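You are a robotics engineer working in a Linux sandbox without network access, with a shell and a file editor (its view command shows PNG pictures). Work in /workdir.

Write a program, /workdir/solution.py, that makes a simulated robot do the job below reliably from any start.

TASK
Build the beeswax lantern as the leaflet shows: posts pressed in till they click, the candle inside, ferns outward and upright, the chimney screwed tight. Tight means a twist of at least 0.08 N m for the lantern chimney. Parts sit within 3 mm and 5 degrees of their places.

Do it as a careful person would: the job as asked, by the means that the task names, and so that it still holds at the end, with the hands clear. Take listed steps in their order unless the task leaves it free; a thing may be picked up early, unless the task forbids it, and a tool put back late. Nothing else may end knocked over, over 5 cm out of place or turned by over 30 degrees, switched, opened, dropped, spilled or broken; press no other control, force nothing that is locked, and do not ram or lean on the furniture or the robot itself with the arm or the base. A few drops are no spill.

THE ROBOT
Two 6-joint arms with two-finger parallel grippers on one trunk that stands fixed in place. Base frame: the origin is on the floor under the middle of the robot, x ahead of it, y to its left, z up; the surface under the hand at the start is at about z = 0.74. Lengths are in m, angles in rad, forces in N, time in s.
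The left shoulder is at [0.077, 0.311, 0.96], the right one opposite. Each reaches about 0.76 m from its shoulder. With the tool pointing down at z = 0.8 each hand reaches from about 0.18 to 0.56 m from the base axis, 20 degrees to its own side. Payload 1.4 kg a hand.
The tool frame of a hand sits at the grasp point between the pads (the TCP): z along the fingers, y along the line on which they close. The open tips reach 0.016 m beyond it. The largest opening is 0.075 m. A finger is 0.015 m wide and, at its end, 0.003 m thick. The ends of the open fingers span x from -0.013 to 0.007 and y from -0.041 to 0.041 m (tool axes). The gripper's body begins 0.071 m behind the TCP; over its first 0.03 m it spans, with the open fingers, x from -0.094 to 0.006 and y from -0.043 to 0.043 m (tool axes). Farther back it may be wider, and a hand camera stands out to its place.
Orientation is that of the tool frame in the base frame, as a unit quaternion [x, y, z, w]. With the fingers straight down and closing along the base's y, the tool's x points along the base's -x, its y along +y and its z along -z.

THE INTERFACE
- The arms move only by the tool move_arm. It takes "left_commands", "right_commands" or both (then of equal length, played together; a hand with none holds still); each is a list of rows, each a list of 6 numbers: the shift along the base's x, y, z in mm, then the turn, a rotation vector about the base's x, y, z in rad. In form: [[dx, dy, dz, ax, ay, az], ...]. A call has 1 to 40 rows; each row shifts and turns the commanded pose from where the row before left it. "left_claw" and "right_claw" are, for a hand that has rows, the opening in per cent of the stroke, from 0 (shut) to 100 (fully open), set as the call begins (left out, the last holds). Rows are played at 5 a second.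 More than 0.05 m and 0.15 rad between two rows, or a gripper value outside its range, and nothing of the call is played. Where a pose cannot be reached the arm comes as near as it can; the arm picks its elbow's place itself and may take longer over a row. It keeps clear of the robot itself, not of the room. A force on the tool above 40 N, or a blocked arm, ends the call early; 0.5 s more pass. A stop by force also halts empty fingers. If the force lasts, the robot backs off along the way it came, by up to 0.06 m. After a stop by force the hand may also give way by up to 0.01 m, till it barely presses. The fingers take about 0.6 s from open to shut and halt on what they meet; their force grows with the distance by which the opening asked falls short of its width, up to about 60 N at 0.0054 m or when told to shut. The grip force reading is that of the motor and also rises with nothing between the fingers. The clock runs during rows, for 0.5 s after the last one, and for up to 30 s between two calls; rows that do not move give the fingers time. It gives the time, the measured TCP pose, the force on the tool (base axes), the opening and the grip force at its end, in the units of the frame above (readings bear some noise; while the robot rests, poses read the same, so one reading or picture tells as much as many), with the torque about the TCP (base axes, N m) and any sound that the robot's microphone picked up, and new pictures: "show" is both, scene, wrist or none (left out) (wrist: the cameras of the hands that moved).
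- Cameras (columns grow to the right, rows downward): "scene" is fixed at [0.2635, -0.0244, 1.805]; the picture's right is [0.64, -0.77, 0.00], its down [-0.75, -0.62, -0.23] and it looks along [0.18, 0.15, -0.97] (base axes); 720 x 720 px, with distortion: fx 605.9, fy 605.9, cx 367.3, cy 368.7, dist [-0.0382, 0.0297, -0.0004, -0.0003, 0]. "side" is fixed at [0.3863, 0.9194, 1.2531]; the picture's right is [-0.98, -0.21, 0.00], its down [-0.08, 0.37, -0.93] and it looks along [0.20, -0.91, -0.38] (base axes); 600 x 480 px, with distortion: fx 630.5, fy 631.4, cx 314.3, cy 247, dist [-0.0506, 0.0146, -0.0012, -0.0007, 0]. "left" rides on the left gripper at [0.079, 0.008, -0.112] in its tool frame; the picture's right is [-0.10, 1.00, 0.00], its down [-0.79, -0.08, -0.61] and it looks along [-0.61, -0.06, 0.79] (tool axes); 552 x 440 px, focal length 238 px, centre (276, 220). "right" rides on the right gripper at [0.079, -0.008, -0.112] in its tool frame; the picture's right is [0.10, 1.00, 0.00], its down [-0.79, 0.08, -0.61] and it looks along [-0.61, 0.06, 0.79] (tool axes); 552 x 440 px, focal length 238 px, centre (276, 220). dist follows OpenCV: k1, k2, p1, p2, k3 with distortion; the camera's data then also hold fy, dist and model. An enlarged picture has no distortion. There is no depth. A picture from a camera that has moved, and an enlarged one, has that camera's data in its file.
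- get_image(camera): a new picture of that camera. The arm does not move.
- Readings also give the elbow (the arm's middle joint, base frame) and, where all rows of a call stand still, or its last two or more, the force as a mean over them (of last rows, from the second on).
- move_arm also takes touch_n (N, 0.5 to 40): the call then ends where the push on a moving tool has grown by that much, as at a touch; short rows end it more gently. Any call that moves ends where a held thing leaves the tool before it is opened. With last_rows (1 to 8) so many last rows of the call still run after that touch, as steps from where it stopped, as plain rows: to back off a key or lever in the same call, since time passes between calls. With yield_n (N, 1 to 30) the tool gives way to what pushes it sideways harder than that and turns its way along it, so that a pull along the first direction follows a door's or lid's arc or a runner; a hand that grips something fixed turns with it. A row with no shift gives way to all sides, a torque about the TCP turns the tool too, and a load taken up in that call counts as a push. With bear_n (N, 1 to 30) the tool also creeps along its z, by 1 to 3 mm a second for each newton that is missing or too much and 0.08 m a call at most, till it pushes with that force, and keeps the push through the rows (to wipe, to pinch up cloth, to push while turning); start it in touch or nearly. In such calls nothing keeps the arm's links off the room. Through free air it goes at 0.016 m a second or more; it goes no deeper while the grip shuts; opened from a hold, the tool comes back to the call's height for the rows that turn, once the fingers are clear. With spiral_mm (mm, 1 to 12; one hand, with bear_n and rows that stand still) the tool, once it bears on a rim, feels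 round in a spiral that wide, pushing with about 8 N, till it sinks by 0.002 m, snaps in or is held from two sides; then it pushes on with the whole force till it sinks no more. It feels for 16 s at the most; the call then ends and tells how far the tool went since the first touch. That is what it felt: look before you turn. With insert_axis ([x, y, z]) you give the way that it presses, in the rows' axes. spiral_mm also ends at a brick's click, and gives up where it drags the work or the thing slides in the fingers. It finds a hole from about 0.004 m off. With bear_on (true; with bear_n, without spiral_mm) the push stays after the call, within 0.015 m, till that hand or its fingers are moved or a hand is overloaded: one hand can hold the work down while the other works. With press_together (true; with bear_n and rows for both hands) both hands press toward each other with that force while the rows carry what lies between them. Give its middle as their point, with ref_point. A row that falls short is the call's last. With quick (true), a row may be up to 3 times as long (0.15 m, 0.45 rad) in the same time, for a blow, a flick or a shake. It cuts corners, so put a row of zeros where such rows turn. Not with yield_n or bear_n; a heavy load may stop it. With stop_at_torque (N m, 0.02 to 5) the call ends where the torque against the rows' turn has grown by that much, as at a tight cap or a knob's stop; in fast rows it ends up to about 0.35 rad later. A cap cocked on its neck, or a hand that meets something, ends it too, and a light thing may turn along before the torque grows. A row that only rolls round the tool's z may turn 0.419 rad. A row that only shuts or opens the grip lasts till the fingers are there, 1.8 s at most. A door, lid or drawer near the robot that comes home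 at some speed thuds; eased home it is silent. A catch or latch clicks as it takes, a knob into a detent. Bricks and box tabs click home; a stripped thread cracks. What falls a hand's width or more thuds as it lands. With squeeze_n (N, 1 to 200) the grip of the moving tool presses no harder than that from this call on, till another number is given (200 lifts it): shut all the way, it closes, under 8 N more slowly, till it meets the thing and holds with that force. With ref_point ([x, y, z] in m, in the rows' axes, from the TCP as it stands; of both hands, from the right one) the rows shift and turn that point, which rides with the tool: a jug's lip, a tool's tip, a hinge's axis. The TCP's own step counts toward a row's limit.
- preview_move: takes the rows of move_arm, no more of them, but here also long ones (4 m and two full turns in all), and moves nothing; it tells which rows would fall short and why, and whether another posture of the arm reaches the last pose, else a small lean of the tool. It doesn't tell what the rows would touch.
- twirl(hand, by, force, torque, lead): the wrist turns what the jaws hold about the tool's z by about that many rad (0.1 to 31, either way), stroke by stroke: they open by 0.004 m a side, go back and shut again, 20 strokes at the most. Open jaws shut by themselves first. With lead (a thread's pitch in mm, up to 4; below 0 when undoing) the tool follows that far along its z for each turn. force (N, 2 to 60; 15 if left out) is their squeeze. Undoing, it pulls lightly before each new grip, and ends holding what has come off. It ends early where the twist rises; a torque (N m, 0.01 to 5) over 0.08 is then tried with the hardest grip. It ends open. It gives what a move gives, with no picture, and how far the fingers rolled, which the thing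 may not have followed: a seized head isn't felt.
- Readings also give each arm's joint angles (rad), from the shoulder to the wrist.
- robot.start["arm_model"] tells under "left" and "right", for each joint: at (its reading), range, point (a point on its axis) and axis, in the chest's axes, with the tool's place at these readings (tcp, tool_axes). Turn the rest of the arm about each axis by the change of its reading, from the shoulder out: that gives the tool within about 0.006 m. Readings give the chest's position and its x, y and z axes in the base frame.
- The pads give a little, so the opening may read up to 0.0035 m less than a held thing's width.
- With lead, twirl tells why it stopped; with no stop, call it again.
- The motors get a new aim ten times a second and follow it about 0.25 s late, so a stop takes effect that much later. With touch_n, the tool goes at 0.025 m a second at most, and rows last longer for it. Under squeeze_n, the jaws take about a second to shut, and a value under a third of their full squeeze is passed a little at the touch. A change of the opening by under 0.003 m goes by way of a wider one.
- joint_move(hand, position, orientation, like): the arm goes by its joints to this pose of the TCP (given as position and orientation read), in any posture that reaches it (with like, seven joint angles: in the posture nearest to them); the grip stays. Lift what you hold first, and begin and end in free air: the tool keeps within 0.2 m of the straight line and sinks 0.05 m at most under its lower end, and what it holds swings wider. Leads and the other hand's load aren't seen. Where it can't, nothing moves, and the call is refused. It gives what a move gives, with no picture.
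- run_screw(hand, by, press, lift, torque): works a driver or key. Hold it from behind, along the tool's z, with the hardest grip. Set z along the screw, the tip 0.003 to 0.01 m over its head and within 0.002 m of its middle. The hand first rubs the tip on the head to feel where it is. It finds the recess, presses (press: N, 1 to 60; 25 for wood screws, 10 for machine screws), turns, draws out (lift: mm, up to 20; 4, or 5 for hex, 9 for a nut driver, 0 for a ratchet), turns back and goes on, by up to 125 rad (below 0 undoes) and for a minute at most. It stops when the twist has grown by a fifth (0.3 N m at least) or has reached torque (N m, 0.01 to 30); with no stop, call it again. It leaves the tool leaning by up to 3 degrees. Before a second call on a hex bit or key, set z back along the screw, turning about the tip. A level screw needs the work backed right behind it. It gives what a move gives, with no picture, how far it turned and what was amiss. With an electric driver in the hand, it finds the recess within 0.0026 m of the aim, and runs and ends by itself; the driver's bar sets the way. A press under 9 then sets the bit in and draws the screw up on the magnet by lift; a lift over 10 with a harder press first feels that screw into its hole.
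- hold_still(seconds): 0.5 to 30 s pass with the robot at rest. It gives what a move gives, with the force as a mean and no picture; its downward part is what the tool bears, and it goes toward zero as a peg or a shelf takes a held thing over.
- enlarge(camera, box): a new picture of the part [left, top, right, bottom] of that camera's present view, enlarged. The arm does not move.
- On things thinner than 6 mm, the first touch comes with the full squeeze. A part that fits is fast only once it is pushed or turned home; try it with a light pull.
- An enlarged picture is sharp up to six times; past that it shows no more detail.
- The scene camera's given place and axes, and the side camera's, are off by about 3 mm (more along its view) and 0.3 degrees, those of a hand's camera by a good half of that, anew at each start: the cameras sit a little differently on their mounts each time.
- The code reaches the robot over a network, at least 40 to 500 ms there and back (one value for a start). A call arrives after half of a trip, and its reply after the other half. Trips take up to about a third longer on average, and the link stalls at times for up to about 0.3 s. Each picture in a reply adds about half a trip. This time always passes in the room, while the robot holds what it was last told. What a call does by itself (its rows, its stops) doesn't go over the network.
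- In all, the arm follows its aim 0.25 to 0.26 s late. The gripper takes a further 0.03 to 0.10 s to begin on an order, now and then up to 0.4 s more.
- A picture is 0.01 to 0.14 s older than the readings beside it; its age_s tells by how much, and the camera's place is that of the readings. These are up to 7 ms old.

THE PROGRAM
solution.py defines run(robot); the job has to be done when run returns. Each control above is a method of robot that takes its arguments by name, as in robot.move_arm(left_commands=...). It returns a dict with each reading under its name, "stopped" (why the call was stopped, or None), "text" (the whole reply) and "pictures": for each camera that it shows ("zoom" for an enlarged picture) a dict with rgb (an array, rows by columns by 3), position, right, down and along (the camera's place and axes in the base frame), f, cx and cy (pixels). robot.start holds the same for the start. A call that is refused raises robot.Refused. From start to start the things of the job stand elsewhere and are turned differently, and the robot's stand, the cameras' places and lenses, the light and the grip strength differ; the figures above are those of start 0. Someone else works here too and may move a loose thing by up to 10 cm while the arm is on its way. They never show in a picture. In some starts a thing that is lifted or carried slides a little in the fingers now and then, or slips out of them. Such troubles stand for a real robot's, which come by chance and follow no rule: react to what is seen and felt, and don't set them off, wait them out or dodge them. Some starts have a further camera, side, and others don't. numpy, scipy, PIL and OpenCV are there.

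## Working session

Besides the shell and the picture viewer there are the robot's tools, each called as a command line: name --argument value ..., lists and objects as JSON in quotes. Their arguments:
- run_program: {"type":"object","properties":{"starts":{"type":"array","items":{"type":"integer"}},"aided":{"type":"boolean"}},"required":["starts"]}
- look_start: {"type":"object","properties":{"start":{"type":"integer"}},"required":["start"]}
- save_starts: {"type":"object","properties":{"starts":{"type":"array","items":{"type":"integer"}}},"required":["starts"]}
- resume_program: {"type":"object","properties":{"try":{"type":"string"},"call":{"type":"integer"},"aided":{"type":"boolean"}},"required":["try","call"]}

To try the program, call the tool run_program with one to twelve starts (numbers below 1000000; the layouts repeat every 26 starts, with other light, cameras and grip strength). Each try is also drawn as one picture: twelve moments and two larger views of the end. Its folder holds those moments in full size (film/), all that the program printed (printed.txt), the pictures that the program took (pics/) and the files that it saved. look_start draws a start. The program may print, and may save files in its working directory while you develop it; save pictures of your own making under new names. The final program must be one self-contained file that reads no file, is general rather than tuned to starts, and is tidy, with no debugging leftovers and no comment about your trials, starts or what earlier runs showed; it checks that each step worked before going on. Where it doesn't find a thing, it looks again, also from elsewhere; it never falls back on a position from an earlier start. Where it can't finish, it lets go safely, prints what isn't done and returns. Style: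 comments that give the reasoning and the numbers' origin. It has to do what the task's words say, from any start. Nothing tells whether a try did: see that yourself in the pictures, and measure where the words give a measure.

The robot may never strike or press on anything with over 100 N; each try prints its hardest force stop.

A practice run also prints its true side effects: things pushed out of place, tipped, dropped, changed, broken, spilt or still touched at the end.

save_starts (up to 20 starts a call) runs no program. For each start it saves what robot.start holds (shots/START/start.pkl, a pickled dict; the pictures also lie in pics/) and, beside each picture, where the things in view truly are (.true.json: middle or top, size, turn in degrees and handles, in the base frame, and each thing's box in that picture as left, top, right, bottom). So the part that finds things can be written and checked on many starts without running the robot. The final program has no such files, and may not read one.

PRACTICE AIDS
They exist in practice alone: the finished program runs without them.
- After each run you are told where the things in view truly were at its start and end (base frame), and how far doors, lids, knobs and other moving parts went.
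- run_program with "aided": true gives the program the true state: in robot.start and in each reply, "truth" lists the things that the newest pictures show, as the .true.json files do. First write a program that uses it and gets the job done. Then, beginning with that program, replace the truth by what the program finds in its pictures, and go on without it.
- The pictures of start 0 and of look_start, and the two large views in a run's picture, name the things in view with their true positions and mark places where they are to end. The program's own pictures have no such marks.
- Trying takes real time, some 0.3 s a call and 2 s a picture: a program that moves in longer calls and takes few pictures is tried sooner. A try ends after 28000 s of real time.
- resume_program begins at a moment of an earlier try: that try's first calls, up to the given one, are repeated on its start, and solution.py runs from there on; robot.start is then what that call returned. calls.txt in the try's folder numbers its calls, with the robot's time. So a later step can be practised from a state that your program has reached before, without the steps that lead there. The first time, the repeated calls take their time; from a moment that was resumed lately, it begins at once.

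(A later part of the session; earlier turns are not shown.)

```bash
cd /workdir; cat src/80_job.py
```

```text
# ---------------------------------------------------------------------------
# The job
# ---------------------------------------------------------------------------
POSTS_TOP = BASE_HEIGHT - TENON + POST_TOP      # above the base's underside
CHIMNEY_HOME = POSTS_TOP + RING_TOP - 0.007     # its drum, 7 mm up, then lies on the roof's ring
THREAD = 0.004                                  # how much higher it stands before it is turned


def base_grips():
    """One fingertip stands on the floor of the candle's well, the other past the edge.

    Much tilt leaves only the tip's corner in the shallow well, which it works its way
    out of. The hand reaches as far by leaning, with the outer fingertip lower.
    """
    grips, opening = [], BASE_HALF - WELL_MOUTH + 0.014
    for tilt, lean, side, turn in itertools.product((10, 0, 17, 24, 36), (0, 8, 15), (-1, 1), turns(4)):
        tip = shift(0, side * (WELL_MOUTH - 0.006), BASE_HEIGHT - WELL_DEPTH + 0.001) @ pose(rot_x(-side * lean * DEG))
        tool = turn @ tip @ tool_at(np.zeros(3), tilt, pad=(0.002, -side * opening / 2, FINGER_TIP))
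        grips.append(Grip(tool, BASE_HALF - WELL_MOUTH + lean / 5000, opening, 0.016, 0, ((tilt - 5) / 14) ** 2 + lean / 60))
    return grips


def wall_grips():
    """On either end wall of the pane holder, 17 mm thick, with one fingertip in the empty slot behind it."""
    return [Grip(tool_at((0, end * 0.073, 0.022), tilt, heading, (-0.003, 0, 0.011)), 0.017, 0.023, 0.012, 0, tilt / 60)
            for end in (-1, 1) for tilt in (0, 15) for heading in (0, 180)]


def hook_grips():
    """The shut fingertips in the roof's ring. Rolled onto its side, the hand reaches 0.03 m farther."""
    return [Grip(turn @ tool_at((0.006, 0, 0.004), tilt, pad=(0, 0, FINGER_TIP)) @ pose(rot_z(roll * DEG)) @ shift(x=0.007),
                 0, 0, 0.015, 0, tilt / 20) for tilt in (35, 42, 48, 54) for roll in (-90, 90) for turn in turns(24)]


def post_grips():
    # At 13 degrees of tilt the push runs through the soft wrist joints and does not bend them.
    return [Grip(tool_at((0, 0, POST_TOP - 0.014), tilt), 2 * POST_HALF, 0.032, 0.044, 0.028, abs(tilt - 13) / 30)
            for tilt in (13, 22, 0, 32, 42)]


def candle_grips():
    near = [Grip(tool_at((0, 0, CANDLE_HEIGHT - 0.006), tilt, pad=(-0.003, 0, 0.008)), 2 * CANDLE_RADIUS, 0.058, 0.02, 0.02,
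                 abs(tilt - 18) / 60) for tilt in (18, 10, 26, 34)]
    far = [Grip(tool_at((0, 0, 0.04), tilt, pad=(-0.003, 0, ahead)), 2 * CANDLE_RADIUS, 0.062, 0.018, 0.012, AWKWARD + tilt / 20)
           for tilt, ahead in ((42, 0.01), (50, 0.01), (56, 0.012), (61, 0.014), (65, 0.018), (66, 0.022))]
    return near + far


def pane_grips():
    leans = (10, -0.006), (0, -0.012), (20, 0), (-12, -0.02), (32, 0), (-25, -0.025), (45, -0.015)
    return [Grip(tool_at((along * math.cos(heading * DEG), 0, PANE_HEIGHT - 0.016), tilt, heading), PANE_THICK, 0.02, 0.038, 0.032,
                 abs(tilt - 10) / 50 + abs(along) * 10) for tilt, along in leans for heading in (0, 180)]


def roof_grips():
    """One finger goes into the ring, the other past the edge."""
    width = ROOF_HALF - RING_INNER
    grips = []
    for tilt, side in itertools.product((15, 5, 25, 35, 45), (-1, 1)):
        height = 0.002 + 0.006 * (math.cos(tilt * DEG) + math.sin(tilt * DEG))
        tool = tool_at((0, side * (RING_INNER + width / 2), height), tilt, pad=(-0.003, 0, 0.01))
        grips.append(Grip(tool, width + 0.001, width + 0.014, 0.018, 0.025, abs(tilt - 15) / 60))
    return grips


def chimney_grips():
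    near = [Grip(tool_at((0, 0, 0.017), tilt, pad=(-0.003, 0, 0.01)), 2 * CHIMNEY_RADIUS, 0.066, 0.038, 0.02, abs(tilt - 10) / 60)
            for tilt in (0, 10, 20, 30, 40)]
    far = [Grip(tool_at((0, 0, 0.018), tilt, pad=(-0.003, 0, ahead)), 2 * CHIMNEY_RADIUS, 0.068, 0.024, 0.012, AWKWARD + tilt / 20)
           for tilt, ahead in ((47, 0.01), (53, 0.013), (57, 0.018), (59, 0.023))]
    return near + far


GRIPS = {"base": base_grips(), "post": post_grips(), "candle": candle_grips(), "pane": pane_grips(),
         "roof": roof_grips(), "chimney": chimney_grips()}


class Job(Handling):
    def __init__(self, robot):
        super().__init__(robot)
        # Till they are found, the things are thought of as standing under the robot, facing it.
        for kind in CUES:
            thing = Body(kind, standing(0, 0, -90 * DEG))
            thing.T, thing.doubt = settled(thing), surveyed(thing)
            self.things.append(thing)
        for kind, floor in (("post", 0.008), ("pane", 0.006)):
            holder, = self.all(kind + " holder")
            self.things += [Body(kind, shift(*np.multiply(PITCH[holder.kind], k)) @ shift(z=floor), holder) for k in (-1.5, -0.5, 0.5, 1.5)]
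        self.base, = self.all("base")
        self.mounted = []
        self.rack_home = None

    def look_round(self):
        self.survey()
        for hand in self.hands:
            self.inspect(hand, self.base)
            self.park(hand)

    def unmounted(self, kind):
        """The parts of a kind that are still to be mounted; one that is in a hand already comes alone."""
        parts = [part for part in self.all(kind) if part not in self.mounted]
        return [part for part in parts if part.parent in self.hands] or parts

    def vacant(self, kind, T):
        """The places that quarter turns of the base bring T to, as far as no part has taken them."""
        taken = [part.T[:2, 3] for part in self.mounted if part.kind == kind]
        return [turn @ T for turn in turns(4) if all(norm((turn @ T)[:2, 3] - p) > 0.01 for p in taken)]

    def site(self):
        """The best pose for the base, its outlines on the way there, and the small things that stand in them.

        Screwing needs the fingers straight down, which they are only within about 0.43 m
        of a shoulder. With a corner toward the hand that sets the panes, that hand turns
        by 45 degrees for each of them.
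        """
        setter, poster = (self.nearest_hand(self.all(kind)[0]).name for kind in ("pane holder", "post holder"))
        small = [thing for thing in self.things if thing.kind in ("candle", "chimney", "roof")]
        fixed = Obstacles(self.apart_from(self.base, *small), table=False)
        each = [Obstacles([thing], table=False) for thing in small]
        skin, options = self.base.shape.skin(0.02), []
        xs = np.arange(max(0.29, self.front_edge + 0.09), 0.45, 0.015)
        for x, y, skew in itertools.product(xs, np.arange(-0.21, 0.22, 0.015), (-12, 0, 12)):
            turn = wrap(bearing(setter, (x, y)) + (45 + skew) * DEG - yaw_of(self.base.T), np.pi / 2)
            cost = (((norm(shoulder(setter)[:2] - (x, y)) - 0.35) / 0.04) ** 2 + (skew / 20) ** 2
                    + max(0, (norm(shoulder(poster)[:2] - (x, y)) - 0.42) / 0.08) ** 2)
            options.append((cost, standing(x, y, yaw_of(self.base.T) + turn)))
        best = (np.inf,)
        for cost, T in sorted(options, key=lambda option: option[0]):
            if cost > best[0]:
                break
            way = [between(self.base.T, T, part) for part in np.linspace(0.2, 1, 9)]
            swept = np.vstack([apply(P, skin) for P in way])
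            # The drag strays by up to 0.015 m; round the site the fingers need 0.03 m.
            room = [min(o.distances(swept).min() - 0.015, o.clearance(T, skin) - 0.03) for o in [fixed] + each]
            in_way = [thing for thing, spare in zip(small, room[1:]) if spare < 0]
            best = cheapest([best, (cost + (min(room[0], 0) / 0.004) ** 2 + 2 * len(in_way), T, way, in_way)])
        return best[1:]

    def bring_base(self):
        """Draws the base to where both hands can work on it; it is too heavy to lift."""
        for _ in range(5):
            goal, way, in_way = self.site()
            distance, angle = gap(self.base.T, goal)
            if distance < 0.025 and angle < 10 * DEG and not in_way:
                return
            if in_way:
                self.set_aside(in_way[0], GRIPS[in_way[0].kind], [Body("base", T) for T in way])
            else:
                self.drag(self.base, GRIPS["base"], goal, force=9.0, down=2.0)
        raise Trouble("the base does not come to its site")

    def mount(self, part, seats, mouth, tolerance, forces, clear=0.028):
        """Carries a part to a seat and presses it home with growing force; a post has to click."""
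        hand, seat = self.fetch(part, GRIPS[part.kind], seats, mouth + clear)
        self.insert(hand, seat, mouth, tolerance, clear)
        for newtons in forces:
            if not hand.clicked:
                self.press(hand, seat, newtons)
        if part.kind == "post" and not hand.clicked:
            # The click may have gone unheard; a post that has not taken comes out at this pull.
            self.press(hand, seat, -5)
        if not hand.clicked and self.above(hand, seat) > 0.003:
            raise Trouble("the %s does not go home" % part.kind)
        self.let_go(hand, hand.grip)
        if not self.is_home(hand, part, seat):
            part.attach(None)
            part.doubt = NUDGED
            raise Trouble("the %s is not in its place" % part.kind)
        self.mounted.append(part)

    def is_home(self, hand, part, seat):
        """Whether a part just let go is in its seat; where the nearest views leave doubt, the other hand has a look."""
        part.T, part.parent = seat.T, seat.parent
        if self.gauge([eye for eye in (self.lookout, hand) if eye], part, seat) < 0.002 or hand.clicked:
            return True
        self.park(hand)
        self.inspect(self.other(hand), self.base)
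        return self.gauge([self.other(hand)], part, seat) < 0.002

    def mount_post(self):
        if not self.mounted:
            self.bring_base()       # someone may have moved it since
        post = self.unmounted("post")[0]
        near = shoulder(self.nearest_hand(post).name)
        # The farthest socket comes first, so that no post stands between the hand and its work.
        socket = max(self.vacant("post", shift(SOCKET_AT, SOCKET_AT, BASE_HEIGHT - TENON)),
                     key=lambda T: norm((self.base.T @ T)[:3, 3] - near))
        seats = [Seat(socket @ turn, self.base) for turn in turns(4)]
        self.mount(post, seats, TENON, (0.0006, 0.0006, 0.0015, 0.012, 0.012, 0.02), (4, 7, 10, 14, 18))

    def mount_candle(self):
        seats = [Seat(turn @ shift(z=BASE_HEIGHT - WELL_DEPTH), self.base) for turn in turns(8)]
        self.mount(self.all("candle")[0], seats, WELL_DEPTH, (0.0006, 0.0006, 0.0015, 0.015, 0.015, 0.05), (3,), clear=0.08)

    def pairing(self):
        """The best pairing of panes and sides, the nearest pane first, each with the cost of its way."""
        panes, sides = self.unmounted("pane"), [Seat(T, self.base) for T in self.vacant("pane", shift(0, -SOCKET_AT, BASE_HEIGHT))]
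        costs = np.array([[self.choose(pane, GRIPS["pane"], [side], PANE_HEIGHT + 0.03)[0] for side in sides] for pane in panes])
        order = min(itertools.permutations(range(len(sides)), len(panes)),
                    key=lambda order: np.square(np.minimum(costs[range(len(panes)), order], 99)).sum())
        return [(row[k], pane, sides[k]) for row, pane, k in zip(costs, panes, order)]

    def slide_rack(self, goal):
        rack, = self.all("pane holder")
        self.drag(rack, wall_grips(), goal, force=1.5, down=0.5)

    def bring_rack(self):
        """Draws the pane holder nearer and turns its end to the hand, as little as brings all panes within reach."""
        rack, = self.all("pane holder")
        start, name, options = rack.T, self.nearest_hand(rack).name, []
        for x, y, share in itertools.product(np.arange(0, -0.17, -0.02), np.arange(-0.16, 0.17, 0.04), (0, 0.5, 1)):
            place = start[:2, 3] + (x, y)
            turn = share * wrap(bearing(name, place) - yaw_of(start) - np.pi / 2, np.pi)
            # The hand takes a pane with its wrist in the pane's plane; that is easy only up to here.
            if norm(place - shoulder(name)[:2]) < 0.47 and place[0] > self.front_edge + 0.11:
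                options.append((10 * math.hypot(x, y) + abs(turn), standing(*place, yaw_of(start) + turn)))
        goal = self.best_goal(rack, wall_grips(), options, lambda: max(pair[0] for pair in self.pairing()))
        if self.rack_home is None:
            self.rack_home = start
        self.slide_rack(goal)

    def return_rack(self):
        rack, = self.all("pane holder")
        for _ in range(4):
            if self.rack_home is None or max(np.divide(gap(rack.T, self.rack_home), (0.025, 15 * DEG))) < 1:
                return
            self.slide_rack(self.rack_home)
        raise Trouble("the pane holder does not go back to its place")

    def mount_pane(self):
        cost, pane, side = self.pairing()[0]
        if cost > AWKWARD:
            self.bring_rack()
            cost, pane, side = self.pairing()[0]
        self.mount(pane, [side], POSTS_TOP - BASE_HEIGHT, (0.0006, 0.0004, 0.0012, 0.025, 0.014, 0.006), (3,))

    def mount_roof(self):
        seats = [Seat(turn @ shift(z=POSTS_TOP), self.base) for turn in turns(4)]
        roof, = self.all("roof")

        def effort():
            return self.choose(roof, GRIPS["roof"], seats, 0.04)[0]

        for _ in range(3):
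            if roof.parent is None and effort() > AWKWARD:
                ahead = bearing(self.nearest_hand(roof).name, roof.T[:3, 3])
                goals = [(way * 10 + abs(aside), shift(*rot_z(ahead + aside) @ (-way, 0, 0)) @ roof.T)
                         for way in (0.045, 0.06, 0.08, 0.1, 0.13) for aside in np.linspace(-1.3, 1.3, 27)]
                self.drag(roof, hook_grips(), self.best_goal(roof, hook_grips(), goals, effort), force=2.5, down=1.5)
        self.mount(roof, seats, PIN_TOP - POST_TOP, (0.0008, 0.0008, 0.0012, 0.015, 0.015, 0.01), (3, 6))

    def mount_chimney(self):
        seats = [Seat(turn @ shift(z=CHIMNEY_HOME + THREAD), self.base) for turn in turns(12)]
        self.mount(self.all("chimney")[0], seats, 0.003, (0.0006, 0.0006, 0.0012, 0.012, 0.012, 0.05), (2,))

    def screw(self):
        """Turns the chimney clockwise, stroke by stroke, till it is tight."""
        chimney, = self.all("chimney")
        hand, grip = self.nearest_hand(self.base), GRIPS["chimney"][0]
        ahead = bearing(hand.name, self.base.T[:3, 3])

        def grasp(angle):
            return standing(*self.base.T[:2, 3], ahead + angle, chimney.world()[2, 3]) @ grip.tool

        chimney.T = inverse(self.base.T) @ grasp(0) @ inverse(grip.tool)
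        self.reach_for(hand, chimney, grip)
        angle, tight = 0.0, False
        for _ in range(12):
            hand.follow([hand.joints_for(grasp(a))[0] for a in np.linspace(angle, 0.9, 14)])
            hand.steer(hand, grasp(0.9), (0.0007, 0.0007, 0.001, 0.01, 0.01, 0.05))
            # With this squeeze the pads slip at about 0.4 N m, before the lantern turns on the table.
            self.pinch(hand, chimney, grip, squeeze=10)
            angle, twist = 0.9, 0.0
            while angle > -0.9 and not tight:
                step = 0.2 if twist < 0.11 else 0.03
                hand.follow([hand.yielding(hand.joints_for(grasp(a))[0], DOWN * 1.5, hand.T[:3, 3])
                             for a in np.linspace(angle, angle - step, 4)[1:]])
                angle, twist = angle - step, hand.reply[hand.name + "_torque"][2]
                # The joints' friction adds up to 0.1 N m to the reading.
                tight = twist > 0.27
            self.let_go(hand, grip, rise=tight)
            if tight:
                break
        if not (tight and self.is_home(hand, chimney, Seat(shift(z=CHIMNEY_HOME), self.base))):
            raise Trouble("the chimney is not tight")

    def attempt(self, step):
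        """Does a step; after any trouble it draws back, looks at the whole table and tries anew."""
        for failures in range(5):
            try:
                if failures:
                    for hand in self.hands:
                        self.withdraw(hand)
                    self.survey()
                return step()
            except Trouble as trouble:
                last = trouble
        raise last

    def steps(self):
        return ([self.look_round, self.bring_base] + [self.mount_post] * 4 + [self.mount_candle] + [self.mount_pane] * 4
                + [self.return_rack, self.mount_roof, self.mount_chimney, self.screw])

    def clear_hands(self):
        """Sets down what a hand still holds and takes both hands away."""
        for hand in self.hands:
            with contextlib.suppress(Trouble):
                self.withdraw(hand)
                if hand.held:
                    self.set_aside(hand.held, [hand.grip])
        for hand in self.hands:
            with contextlib.suppress(Trouble):
                self.park(hand)
                if hand.held:
                    self.lower(hand, Seat(standing(*hand.held.world()[:2, 3], yaw_of(hand.held.world())), None), 0, 0.006)
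                    self.let_go(hand, hand.grip)


def run(robot):
    job = Job(robot)
    steps = job.steps()
    try:
        while steps:
            job.attempt(steps[0])
            steps.pop(0)
        print("The lantern is built.")
    except Trouble as trouble:
        print("Not done:", ", ".join(step.__name__.replace("_", " ") for step in steps), "-", trouble)
    job.clear_hands()
```

```bash
cd /workdir; cat src/20_shapes.py src/25_parts.py src/50_paths.py
```

```text
# ---------------------------------------------------------------------------
# Shapes: convex solids that hide things, and the edges that a picture shows
# ---------------------------------------------------------------------------
class Solid:
    """A convex body, as its corners and the planes round it."""

    def __init__(self, corners, planes=None):
        self.corners = np.asarray(corners, float)
        if planes is None:
            planes = np.unique(ConvexHull(self.corners).equations.round(6), axis=0)
        self.planes = planes
        self.middle = self.corners.mean(0)
        self.radius = norm(self.corners - self.middle, axis=1).max()

    def moved(self, T):
        normals = self.planes[:, :3] @ T[:3, :3].T
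        return Solid(apply(T, self.corners), np.c_[normals, self.planes[:, 3] - normals @ T[:3, 3]])

    def hides(self, eye, points, grow):
        """Whether the way from the eye to each point leads through the solid."""
        rays = points - eye
        length = norm(rays, axis=1)
        to_middle = self.middle - eye
        along = rays @ to_middle / length
        reach = self.radius + max(grow, 0) * 2
        near = (to_middle @ to_middle - along ** 2 < reach ** 2) & (along - reach < length)
        hidden = np.zeros(len(points), bool)
        if near.any():
            rate = rays[near] @ self.planes[:, :3].T
            rate[rate == 0] = 1e-12
            t = -(self.planes[:, :3] @ eye + self.planes[:, 3] - grow) / rate
            enter = np.where(rate < 0, t, 0).max(1)
            leave = np.where(rate > 0, t, 1).min(1)
            hidden[near] = enter < np.minimum(leave, 1)
        return hidden


def block(x, y, z):
    return Solid(list(itertools.product(x, y, z)))


def ring_points(radius, z, count, centre=(0, 0)):
    a = np.arange(count) * 2 * np.pi / count
    return np.c_[centre[0] + radius * np.cos(a), centre[1] + radius * np.sin(a), np.full(count, z)]


def drum(r0, z0, r1, z1):
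    return Solid(np.vstack([ring_points(r0, z0, 24), ring_points(r1, z1, 24)]))


class Shape:
    """Edges as points with their direction, round flanks, solids, and bounds to keep clear of."""

    def __init__(self):
        self.points = np.zeros((0, 3))
        self.tangents = np.zeros((0, 3))
        self.weights = np.zeros(0)
        self.flanks = []
        self.solids = []
        self.bounds = []

    def bound(self, x, y, z, T=np.eye(4)):
        ends = np.array([x, y, z], float)
        self.bounds.append((T @ shift(*ends.mean(1)), abs(ends[:, 1] - ends[:, 0]) / 2))
        return self

    def skin(self, spacing=0.012):
        """Points spread over the surfaces of the bounds."""
        points = []
        for T, half in self.bounds:
            grid = np.array(list(itertools.product(*[np.linspace(-h, h, math.ceil(2 * h / spacing) + 1) for h in half])))
            points.append(apply(T, grid[(abs(grid) >= half - 1e-9).any(1)]))
        return np.vstack(points)

    def _add(self, points, tangents, weight):
        self.points = np.vstack([self.points, points])
        self.tangents = np.vstack([self.tangents, np.broadcast_to(tangents, points.shape)])
        self.weights = np.append(self.weights, np.broadcast_to(weight, len(points)))

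    def line(self, a, b, spacing, weight=1.0):
        a, b = np.asarray(a, float), np.asarray(b, float)
        count = max(1, round(norm(b - a) / spacing))
        self._add(a + np.outer((np.arange(count) + 0.5) / count, b - a), unit(b - a), weight)

    def rectangle(self, x, y, z, spacing, weight=1.0):
        corners = [(x[0], y[0], z), (x[1], y[0], z), (x[1], y[1], z), (x[0], y[1], z)]
        for k in range(4):
            self.line(corners[k - 1], corners[k], spacing, weight)

    def circle(self, radius, z, count, centre=(0, 0), weight=1.0):
        spokes = ring_points(1, 0, count)
        self._add(ring_points(radius, z, count, centre), np.cross(UPRIGHT, spokes), weight)

    def box(self, x, y, z, spacing, foot=1.0):
        """A block with its edges; `foot` weighs those that a shadow may blur."""
        self.solids.append(block(x, y, z))
        self.rectangle(x, y, z[1], spacing)
        if foot:
            self.rectangle(x, y, z[0], spacing, foot)
        for cx, cy in itertools.product(x, y):
            self.line((cx, cy, z[0]), (cx, cy, z[1]), spacing)

    def flank(self, radius, z0, z1, count):
        """An upright cylinder's two outlines, which depend on the viewpoint."""
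        self.flanks.append((np.eye(4), radius, z0 + (np.arange(count) + 0.5) / count * (z1 - z0)))

    def include(self, other, T):
        self._add(apply(T, other.points), other.tangents @ T[:3, :3].T, other.weights)
        self.flanks += [(T @ F, radius, heights) for F, radius, heights in other.flanks]
        self.solids += [solid.moved(T) for solid in other.solids]
        self.bounds += [(T @ B, half) for B, half in other.bounds]
        return self

    def edges_from(self, eye):
        """Points, directions and weights of the edges, seen from `eye` (own axes)."""
        points, tangents, weights = [self.points], [self.tangents], [self.weights]
        for F, radius, heights in self.flanks:
            e = apply(inverse(F), eye)
            spread = math.acos(min(1.0, radius / max(math.hypot(e[0], e[1]), 1e-9)))
            for a in math.atan2(e[1], e[0]) + np.array([-spread, spread]):
                line = np.c_[np.full((len(heights), 2), (radius * math.cos(a), radius * math.sin(a))), heights]
                points.append(apply(F, line))
                tangents.append(np.tile(F[:3, 2], (len(heights), 1)))
                weights.append(np.ones(len(heights)))
        return np.vstack(points), np.vstack(tangents), np.concatenate(weights)


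# The parts' sizes in m, measured in enlarged pictures. Each part's origin is
# the middle of its underside, with z up.
CORNERS = [(1, 1), (-1, 1), (-1, -1), (1, -1)]
BASE_HALF, BASE_HEIGHT = 0.07, 0.026
SOCKET_AT = 0.052                   # sockets, pins and the roof's holes, from the middle
SOCKET_MOUTH, WELL_MOUTH, WELL_DEPTH = 0.0075, 0.0235, 0.006
POST_HALF, GROOVE_HALF, GROOVE_DEPTH = 0.0088, 0.0029, 0.005
TENON_HALF, TENON = 0.0058, 0.012
POST_TOP, PIN_TOP, PIN_RADIUS = 0.122, 0.132, 0.003
PANE_HALF, PANE_THICK, PANE_HEIGHT = 0.047, 0.0045, 0.108
ROOF_HALF, ROOF_THICK, RING_TOP = 0.066, 0.010, 0.013
RING_INNER, RING_OUTER = 0.0205, 0.027
CANDLE_RADIUS, CANDLE_HEIGHT = 0.022, 0.05
CHIMNEY_RADIUS, CHIMNEY_HEIGHT = 0.026, 0.044


def span(middle, half):
    return middle - half, middle + half


def base_shape():
    shape = Shape()
    shape.box(span(0, BASE_HALF), span(0, BASE_HALF), (0, BASE_HEIGHT), 0.005, foot=0.5)
    for sx, sy in CORNERS:
        x, y = sx * SOCKET_AT, sy * SOCKET_AT
        shape.rectangle(span(x, SOCKET_MOUTH), span(y, SOCKET_MOUTH), BASE_HEIGHT, 0.004)
    shape.circle(WELL_MOUTH, BASE_HEIGHT, 28, weight=0.5)
    return shape.bound(span(0, BASE_HALF), span(0, BASE_HALF), (0, BASE_HEIGHT))


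def post_shape():
    shape = Shape()
    for sx, sy in CORNERS:
        shape.box(sorted((sx * GROOVE_HALF, sx * POST_HALF)), sorted((sy * GROOVE_HALF, sy * POST_HALF)),
                  (TENON, POST_TOP), 0.008)
    core = span(0, POST_HALF - GROOVE_DEPTH)
    shape.solids.append(block(core, core, (TENON, POST_TOP)))
    shape.box(span(0, TENON_HALF), span(0, TENON_HALF), (0, TENON), 0.004)
    shape.flank(PIN_RADIUS, POST_TOP, PIN_TOP - 0.003, 3)
    shape.bound(span(0, PIN_RADIUS), span(0, PIN_RADIUS), (POST_TOP, PIN_TOP))
    return shape.bound(span(0, POST_HALF), span(0, POST_HALF), (0, POST_TOP))


def pane_shape():
    shape = Shape()
    shape.box(span(0, PANE_HALF), span(0, PANE_THICK / 2), (0, PANE_HEIGHT), 0.005)
    return shape.bound(span(0, PANE_HALF), span(0, PANE_THICK / 2), (0, PANE_HEIGHT))


def roof_shape():
    shape = Shape()
    shape.box(span(0, ROOF_HALF), span(0, ROOF_HALF), (0, ROOF_THICK), 0.005, foot=0.7)
    shape.circle(RING_OUTER, RING_TOP, 32)
    shape.circle(RING_INNER, ROOF_THICK + 0.001, 24, weight=0.5)
    for sx, sy in CORNERS:
        shape.circle(0.0033, ROOF_THICK, 8, (sx * SOCKET_AT, sy * SOCKET_AT))
    return shape.bound(span(0, ROOF_HALF), span(0, ROOF_HALF), (0, RING_TOP))


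def candle_shape():
    shape = Shape()
    shape.solids.append(drum(CANDLE_RADIUS, 0, CANDLE_RADIUS, CANDLE_HEIGHT))
    shape.circle(CANDLE_RADIUS, 0, 32)
    shape.circle(CANDLE_RADIUS, CANDLE_HEIGHT, 32)
    shape.circle(0.0195, CANDLE_HEIGHT, 32, weight=0.5)
    shape.flank(CANDLE_RADIUS, 0, CANDLE_HEIGHT, 12)
    return shape.bound(span(0, CANDLE_RADIUS), span(0, CANDLE_RADIUS), (0, CANDLE_HEIGHT))


def chimney_shape():
    shape = Shape()
    shape.solids += [drum(RING_INNER, 0, RING_INNER, 0.007), drum(CHIMNEY_RADIUS, 0.007, CHIMNEY_RADIUS, 0.023),
                     drum(0.025, 0.035, 0.001, CHIMNEY_HEIGHT)]
    shape.circle(CHIMNEY_RADIUS, 0.007, 32)
    shape.circle(CHIMNEY_RADIUS, 0.023, 32)
    shape.circle(0.025, 0.035, 32)
    shape.flank(CHIMNEY_RADIUS, 0.007, 0.023, 8)
    shape.circle(RING_INNER, 0, 24)
    shape.flank(RING_INNER, 0, 0.007, 3)
    return shape.bound(span(0, CHIMNEY_RADIUS), span(0, CHIMNEY_RADIUS), (0, CHIMNEY_HEIGHT))


def post_holder_shape():
    shape = Shape()
    shape.box(span(0, 0.095), span(0, 0.026), (0, 0.02), 0.006, foot=0.5)
    return shape.bound(span(0, 0.095), span(0, 0.026), (0, 0.02))


def pane_holder_shape():
    shape = Shape()
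    shape.box(span(0, 0.04), span(0, 0.08), (0, 0.026), 0.006, foot=0.5)
    return shape.bound(span(0, 0.04), span(0, 0.08), (0, 0.026))


def rest_shape():
    shape = Shape()
    for x in (-0.035, 0.035):
        shape.box(span(x, 0.006), span(0, 0.05), (0, 0.012), 0.006, foot=0)
    shape.box(span(0, 0.029), span(0, 0.006), (0, 0.012), 0.006, foot=0)
    return shape.bound(span(0, 0.041), span(0, 0.05), (0, 0.012))


def leaflet_shape():
    """A board that leans back by 36 degrees from its lower edge; its bounds have 0.01 m to spare."""
    shape, lean = Shape(), pose(rot_y(36 * DEG))
    extent = (-0.01, 0.04), span(0, 0.225), (0, 0.34)
    shape.solids.append(block((0, 0.002), span(0, 0.21), (0, 0.33)).moved(lean))
    return shape.bound(*extent, lean).bound((0.05, 0.2), span(0, 0.22), (0, 0.1))


def trunk_shape():
    """The robot's slab, the arms' pedestals and the pole, as the scene camera shows them."""
    shape = Shape()
    for extent in [((-0.15, 0.168), span(0, 0.425), (0.84, 0.89)), (span(-0.04, 0.04), span(0, 0.04), (0.89, 1.8)),
                   (span(0.06, 0.045), span(0.3, 0.045), (0.89, 1.0)), (span(0.06, 0.045), span(-0.3, 0.045), (0.89, 1.0))]:
        shape.bound(*extent)
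        shape.solids.append(block(*extent))
    # The table may end 0.55 m to either side, with a wall close behind its edge.
    return shape.bound((-0.2, 1.2), (0.6, 0.8), (0, 2)).bound((-0.2, 1.2), (-0.8, -0.6), (0, 2))


SHAPES = {"base": base_shape(), "post": post_shape(), "pane": pane_shape(), "roof": roof_shape(),
          "candle": candle_shape(), "chimney": chimney_shape(), "post holder": post_holder_shape(),
          "pane holder": pane_holder_shape(), "roof rest": rest_shape(), "leaflet": leaflet_shape(),
          "trunk": trunk_shape()}


# A finger is a plate that widens toward the tool's -x and thickens outward
# from its tip to the gripper's body: z, its two edges in x, and its thickness,
# as an enlarged picture of the hand shows them.
FINGER_LEVELS = np.array([(-0.072, -0.092, 0.008, 0.025), (-0.062, -0.092, 0.008, 0.025),
                          (-0.040, -0.052, 0.007, 0.016), (-0.012, -0.030, 0.005, 0.007),
                          (0.016, -0.009, 0.003, 0.003)])
FINGER_TIP = 0.016
FULL_OPENING = 0.075


def finger_solids(side):
    slices = [[(x, side * y, z) for x in (x0, x1) for y in (0, thick)] for z, x0, x1, thick in FINGER_LEVELS]
    return [Solid(a + b) for a, b in zip(slices, slices[1:])]


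def finger_skin():
    points = []
    for z in np.linspace(-0.066, FINGER_TIP, 11):
        x0, x1, thick = (np.interp(z, FINGER_LEVELS[:, 0], column) for column in FINGER_LEVELS.T[1:])
        points += [(x, y, z) for x in np.linspace(x0, x1, math.ceil((x1 - x0) / 0.012) + 1) for y in (0, thick)]
    return np.array(points)


def palm_shape():
    """The gripper's body, the wrist behind it and the camera on its rod."""
    shape = Shape()
    for x, y, z in [((-0.094, 0.008), (-0.044, 0.044), (-0.098, -0.071)),
                    ((-0.092, -0.014), (-0.031, 0.031), (-0.2, -0.098)),
                    ((-0.014, 0.07), (-0.01, 0.01), (-0.14, -0.12))]:
        shape.bound(x, y, z)
    shape.solids = [block(*(B[:3, 3, None] + np.outer(half, (-1, 1)))) for B, half in shape.bounds[:2]]
    return shape.bound(span(0, 0.013), span(0, 0.021), (-0.024, 0.002), pose(rot_y(-38 * DEG), (0.079, 0, -0.112)))


FINGERS = {side: finger_solids(side) for side in (1, -1)}
FINGER_SKIN = finger_skin()
PALM = palm_shape()
PALM_SKIN = PALM.skin(0.016)


def gripper_shape(opening):
    shape = Shape().include(PALM, np.eye(4))
    shape.solids += [s.moved(shift(y=side * opening / 2)) for side in FINGERS for s in FINGERS[side]]
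    shape.bound((-0.094, 0.008), span(0, opening / 2 + 0.025), (-0.071, -0.03))
    return shape.bound((-0.045, 0.008), span(0, opening / 2 + 0.012), (-0.03, FINGER_TIP))


def gripper_skin(opening):
    finger = FINGER_SKIN + (0, opening / 2, 0)
    return np.vstack([PALM_SKIN, finger, finger * (1, -1, 1)])


# ---------------------------------------------------------------------------
# Keeping clear of things
# ---------------------------------------------------------------------------
class Obstacles:
    """The bounds of some bodies, and the table."""

    def __init__(self, bodies, table=True):
        bounds = [(body.world() @ B, half) for body in bodies for B, half in body.shape.bounds]
        if table:
            bounds.append((shift(0.5, 0, TABLE - 0.5), (2, 2, 0.5)))
        poses = np.array([T for T, _ in bounds])
        self.middles, self.axes = poses[:, :3, 3], poses[:, :3, :3]
        self.halves = np.array([half for _, half in bounds])

    def distances(self, points, far=0.05):
        """Each point's distance from the nearest bound (below 0 inside), up to `far`."""
        middle = (points.min(0) + points.max(0)) / 2
        off = abs(np.einsum("sji,sj->si", self.axes, middle - self.middles)) - self.halves
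        near = norm(np.maximum(off, 0), axis=1) < norm(points - middle, axis=1).max() + far
        if not near.any():
            return np.full(len(points), far)
        off = abs((points[None] - self.middles[near, None]) @ self.axes[near]) - self.halves[near, None]
        outside = np.sqrt(np.square(np.maximum(off, 0)).sum(2))
        return np.minimum((outside + np.minimum(off.max(2), 0)).min(0), far)

    def clearance(self, T, skin):
        return self.distances(apply(T, skin)).min()


def arm_body(hand, q=None):
    """A hand's upper arm, forearm and wrist as a body; the links are about 0.07 m thick."""
    joints = chain(hand.name, hand.q if q is None else q)[1][1:5]
    shape = Shape()
    for a, b in zip(joints, joints[1:]):
        along = unit(b - a)
        across = unit(np.cross(along, (0.3, 1, 0.1)))
        T = pose(np.column_stack([along, across, np.cross(along, across)]), a)
        extent = (-0.04, norm(b - a) + 0.04), span(0, 0.04), span(0, 0.04)
        shape.bound(*extent, T)
        shape.solids.append(block(*extent).moved(T))
    return Body("arm", np.eye(4), shape=shape)


def arm_clearance(name, q, obstacles, skin):
    """How far the forearm stays from the obstacles, and the hand's skin (base frame) from its own upper arm."""
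    joints = chain(name, q)[1]
    forearm = joints[2] + np.outer((0.3, 0.55, 0.8, 1.0), joints[3] - joints[2])
    upper_arm = joints[1] + np.outer(np.linspace(0, 1, 7), joints[2] - joints[1])
    return min(obstacles.distances(forearm, 0.1).min() - 0.045, norm(skin[::6, None] - upper_arm, axis=2).min() - 0.05)


class Route:
    """Finds joint angles that lead a hand, and what it holds, round the obstacles."""
    WANTED = 0.025          # room for the arm's trailing and for a held thing's sway
    NEEDED = 0.012
    PACE = np.array([1.6, 1.6, 1.6, 1.2, 1.0, 0.8])     # how much each joint's turn moves the hand

    def __init__(self, hand, obstacles, skin):
        self.name, self.obstacles = hand.name, obstacles
        self.skin = apply(inverse(hand.read) @ hand.T, skin)

    def clearance(self, q):
        skin = apply(forward(self.name, q), self.skin)
        return min(self.obstacles.distances(skin).min(), arm_clearance(self.name, q, self.obstacles, skin))

    def steps(self, corners, pace):
        path = []
        for a, b in zip(corners, corners[1:]):
            count = max(1, math.ceil(abs((b - a) * self.PACE).max() / pace))
            path += [a + (b - a) * (k + 1) / count for k in range(count)]
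        return path

    def cost(self, corners, limit):
        """Length plus crowding, and the least clearance."""
        total, least = sum(abs((b - a) * self.PACE).max() for a, b in zip(corners, corners[1:])), 1.0
        for q in self.steps(corners, 0.06):
            if total > limit:
                break
            room = self.clearance(q)
            least = min(least, room)
            total += max(0.0, 1 - room / self.WANTED) ** 2 * 3
        return total, least

    def raised(self, q, height):
        """The posture with the wrist higher, drawn in where the arm is too short for that."""
        T = forward(self.name, q)
        inward = np.append(unit(shoulder(self.name)[:2] - T[:2, 3]), 0)
        for pull in np.arange(0, 0.3, 0.01):
            higher, spare = solve_joints(self.name, shift(*(UPRIGHT * height + inward * pull)) @ T)
            if spare > 0.005:
                return np.clip(higher, JOINT_LOW + 0.05, JOINT_HIGH - 0.05)
        return q

    def find(self, start, end):
        """The corners of a path, or None. Detours are tried first, then varied at random."""
        needed = min(self.NEEDED, self.clearance(start) - 0.002, self.clearance(end) - 0.002)
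        best, cost, least = None, np.inf, -1.0
        for up, down in [(0, 0), (0.05, 0.05), (0.11, 0.11), (0.11, 0), (0, 0.11), (0.17, 0.17)]:
            corners = [start, self.raised(start, up), self.raised(end, down), end]
            outcome = self.cost(corners, cost)
            if outcome[0] < cost:
                best, (cost, least) = corners, outcome
        chance = np.random.default_rng(0)
        for attempt in range(400):
            if least >= needed:
                return best
            corners = list(best)
            k = 1 + attempt % 2
            varied = corners[k] + chance.normal(size=6) / self.PACE * chance.choice((0.08, 0.2, 0.4))
            corners[k] = np.clip(varied, JOINT_LOW + 0.05, JOINT_HIGH - 0.05)
            corners[k][2] = max(corners[k][2], FOREARM_BEND + 0.2)
            outcome = self.cost(corners, cost)
            if outcome[0] < cost:
                best, (cost, least) = corners, outcome
        return best if least > min(needed, 0.006) else None
```

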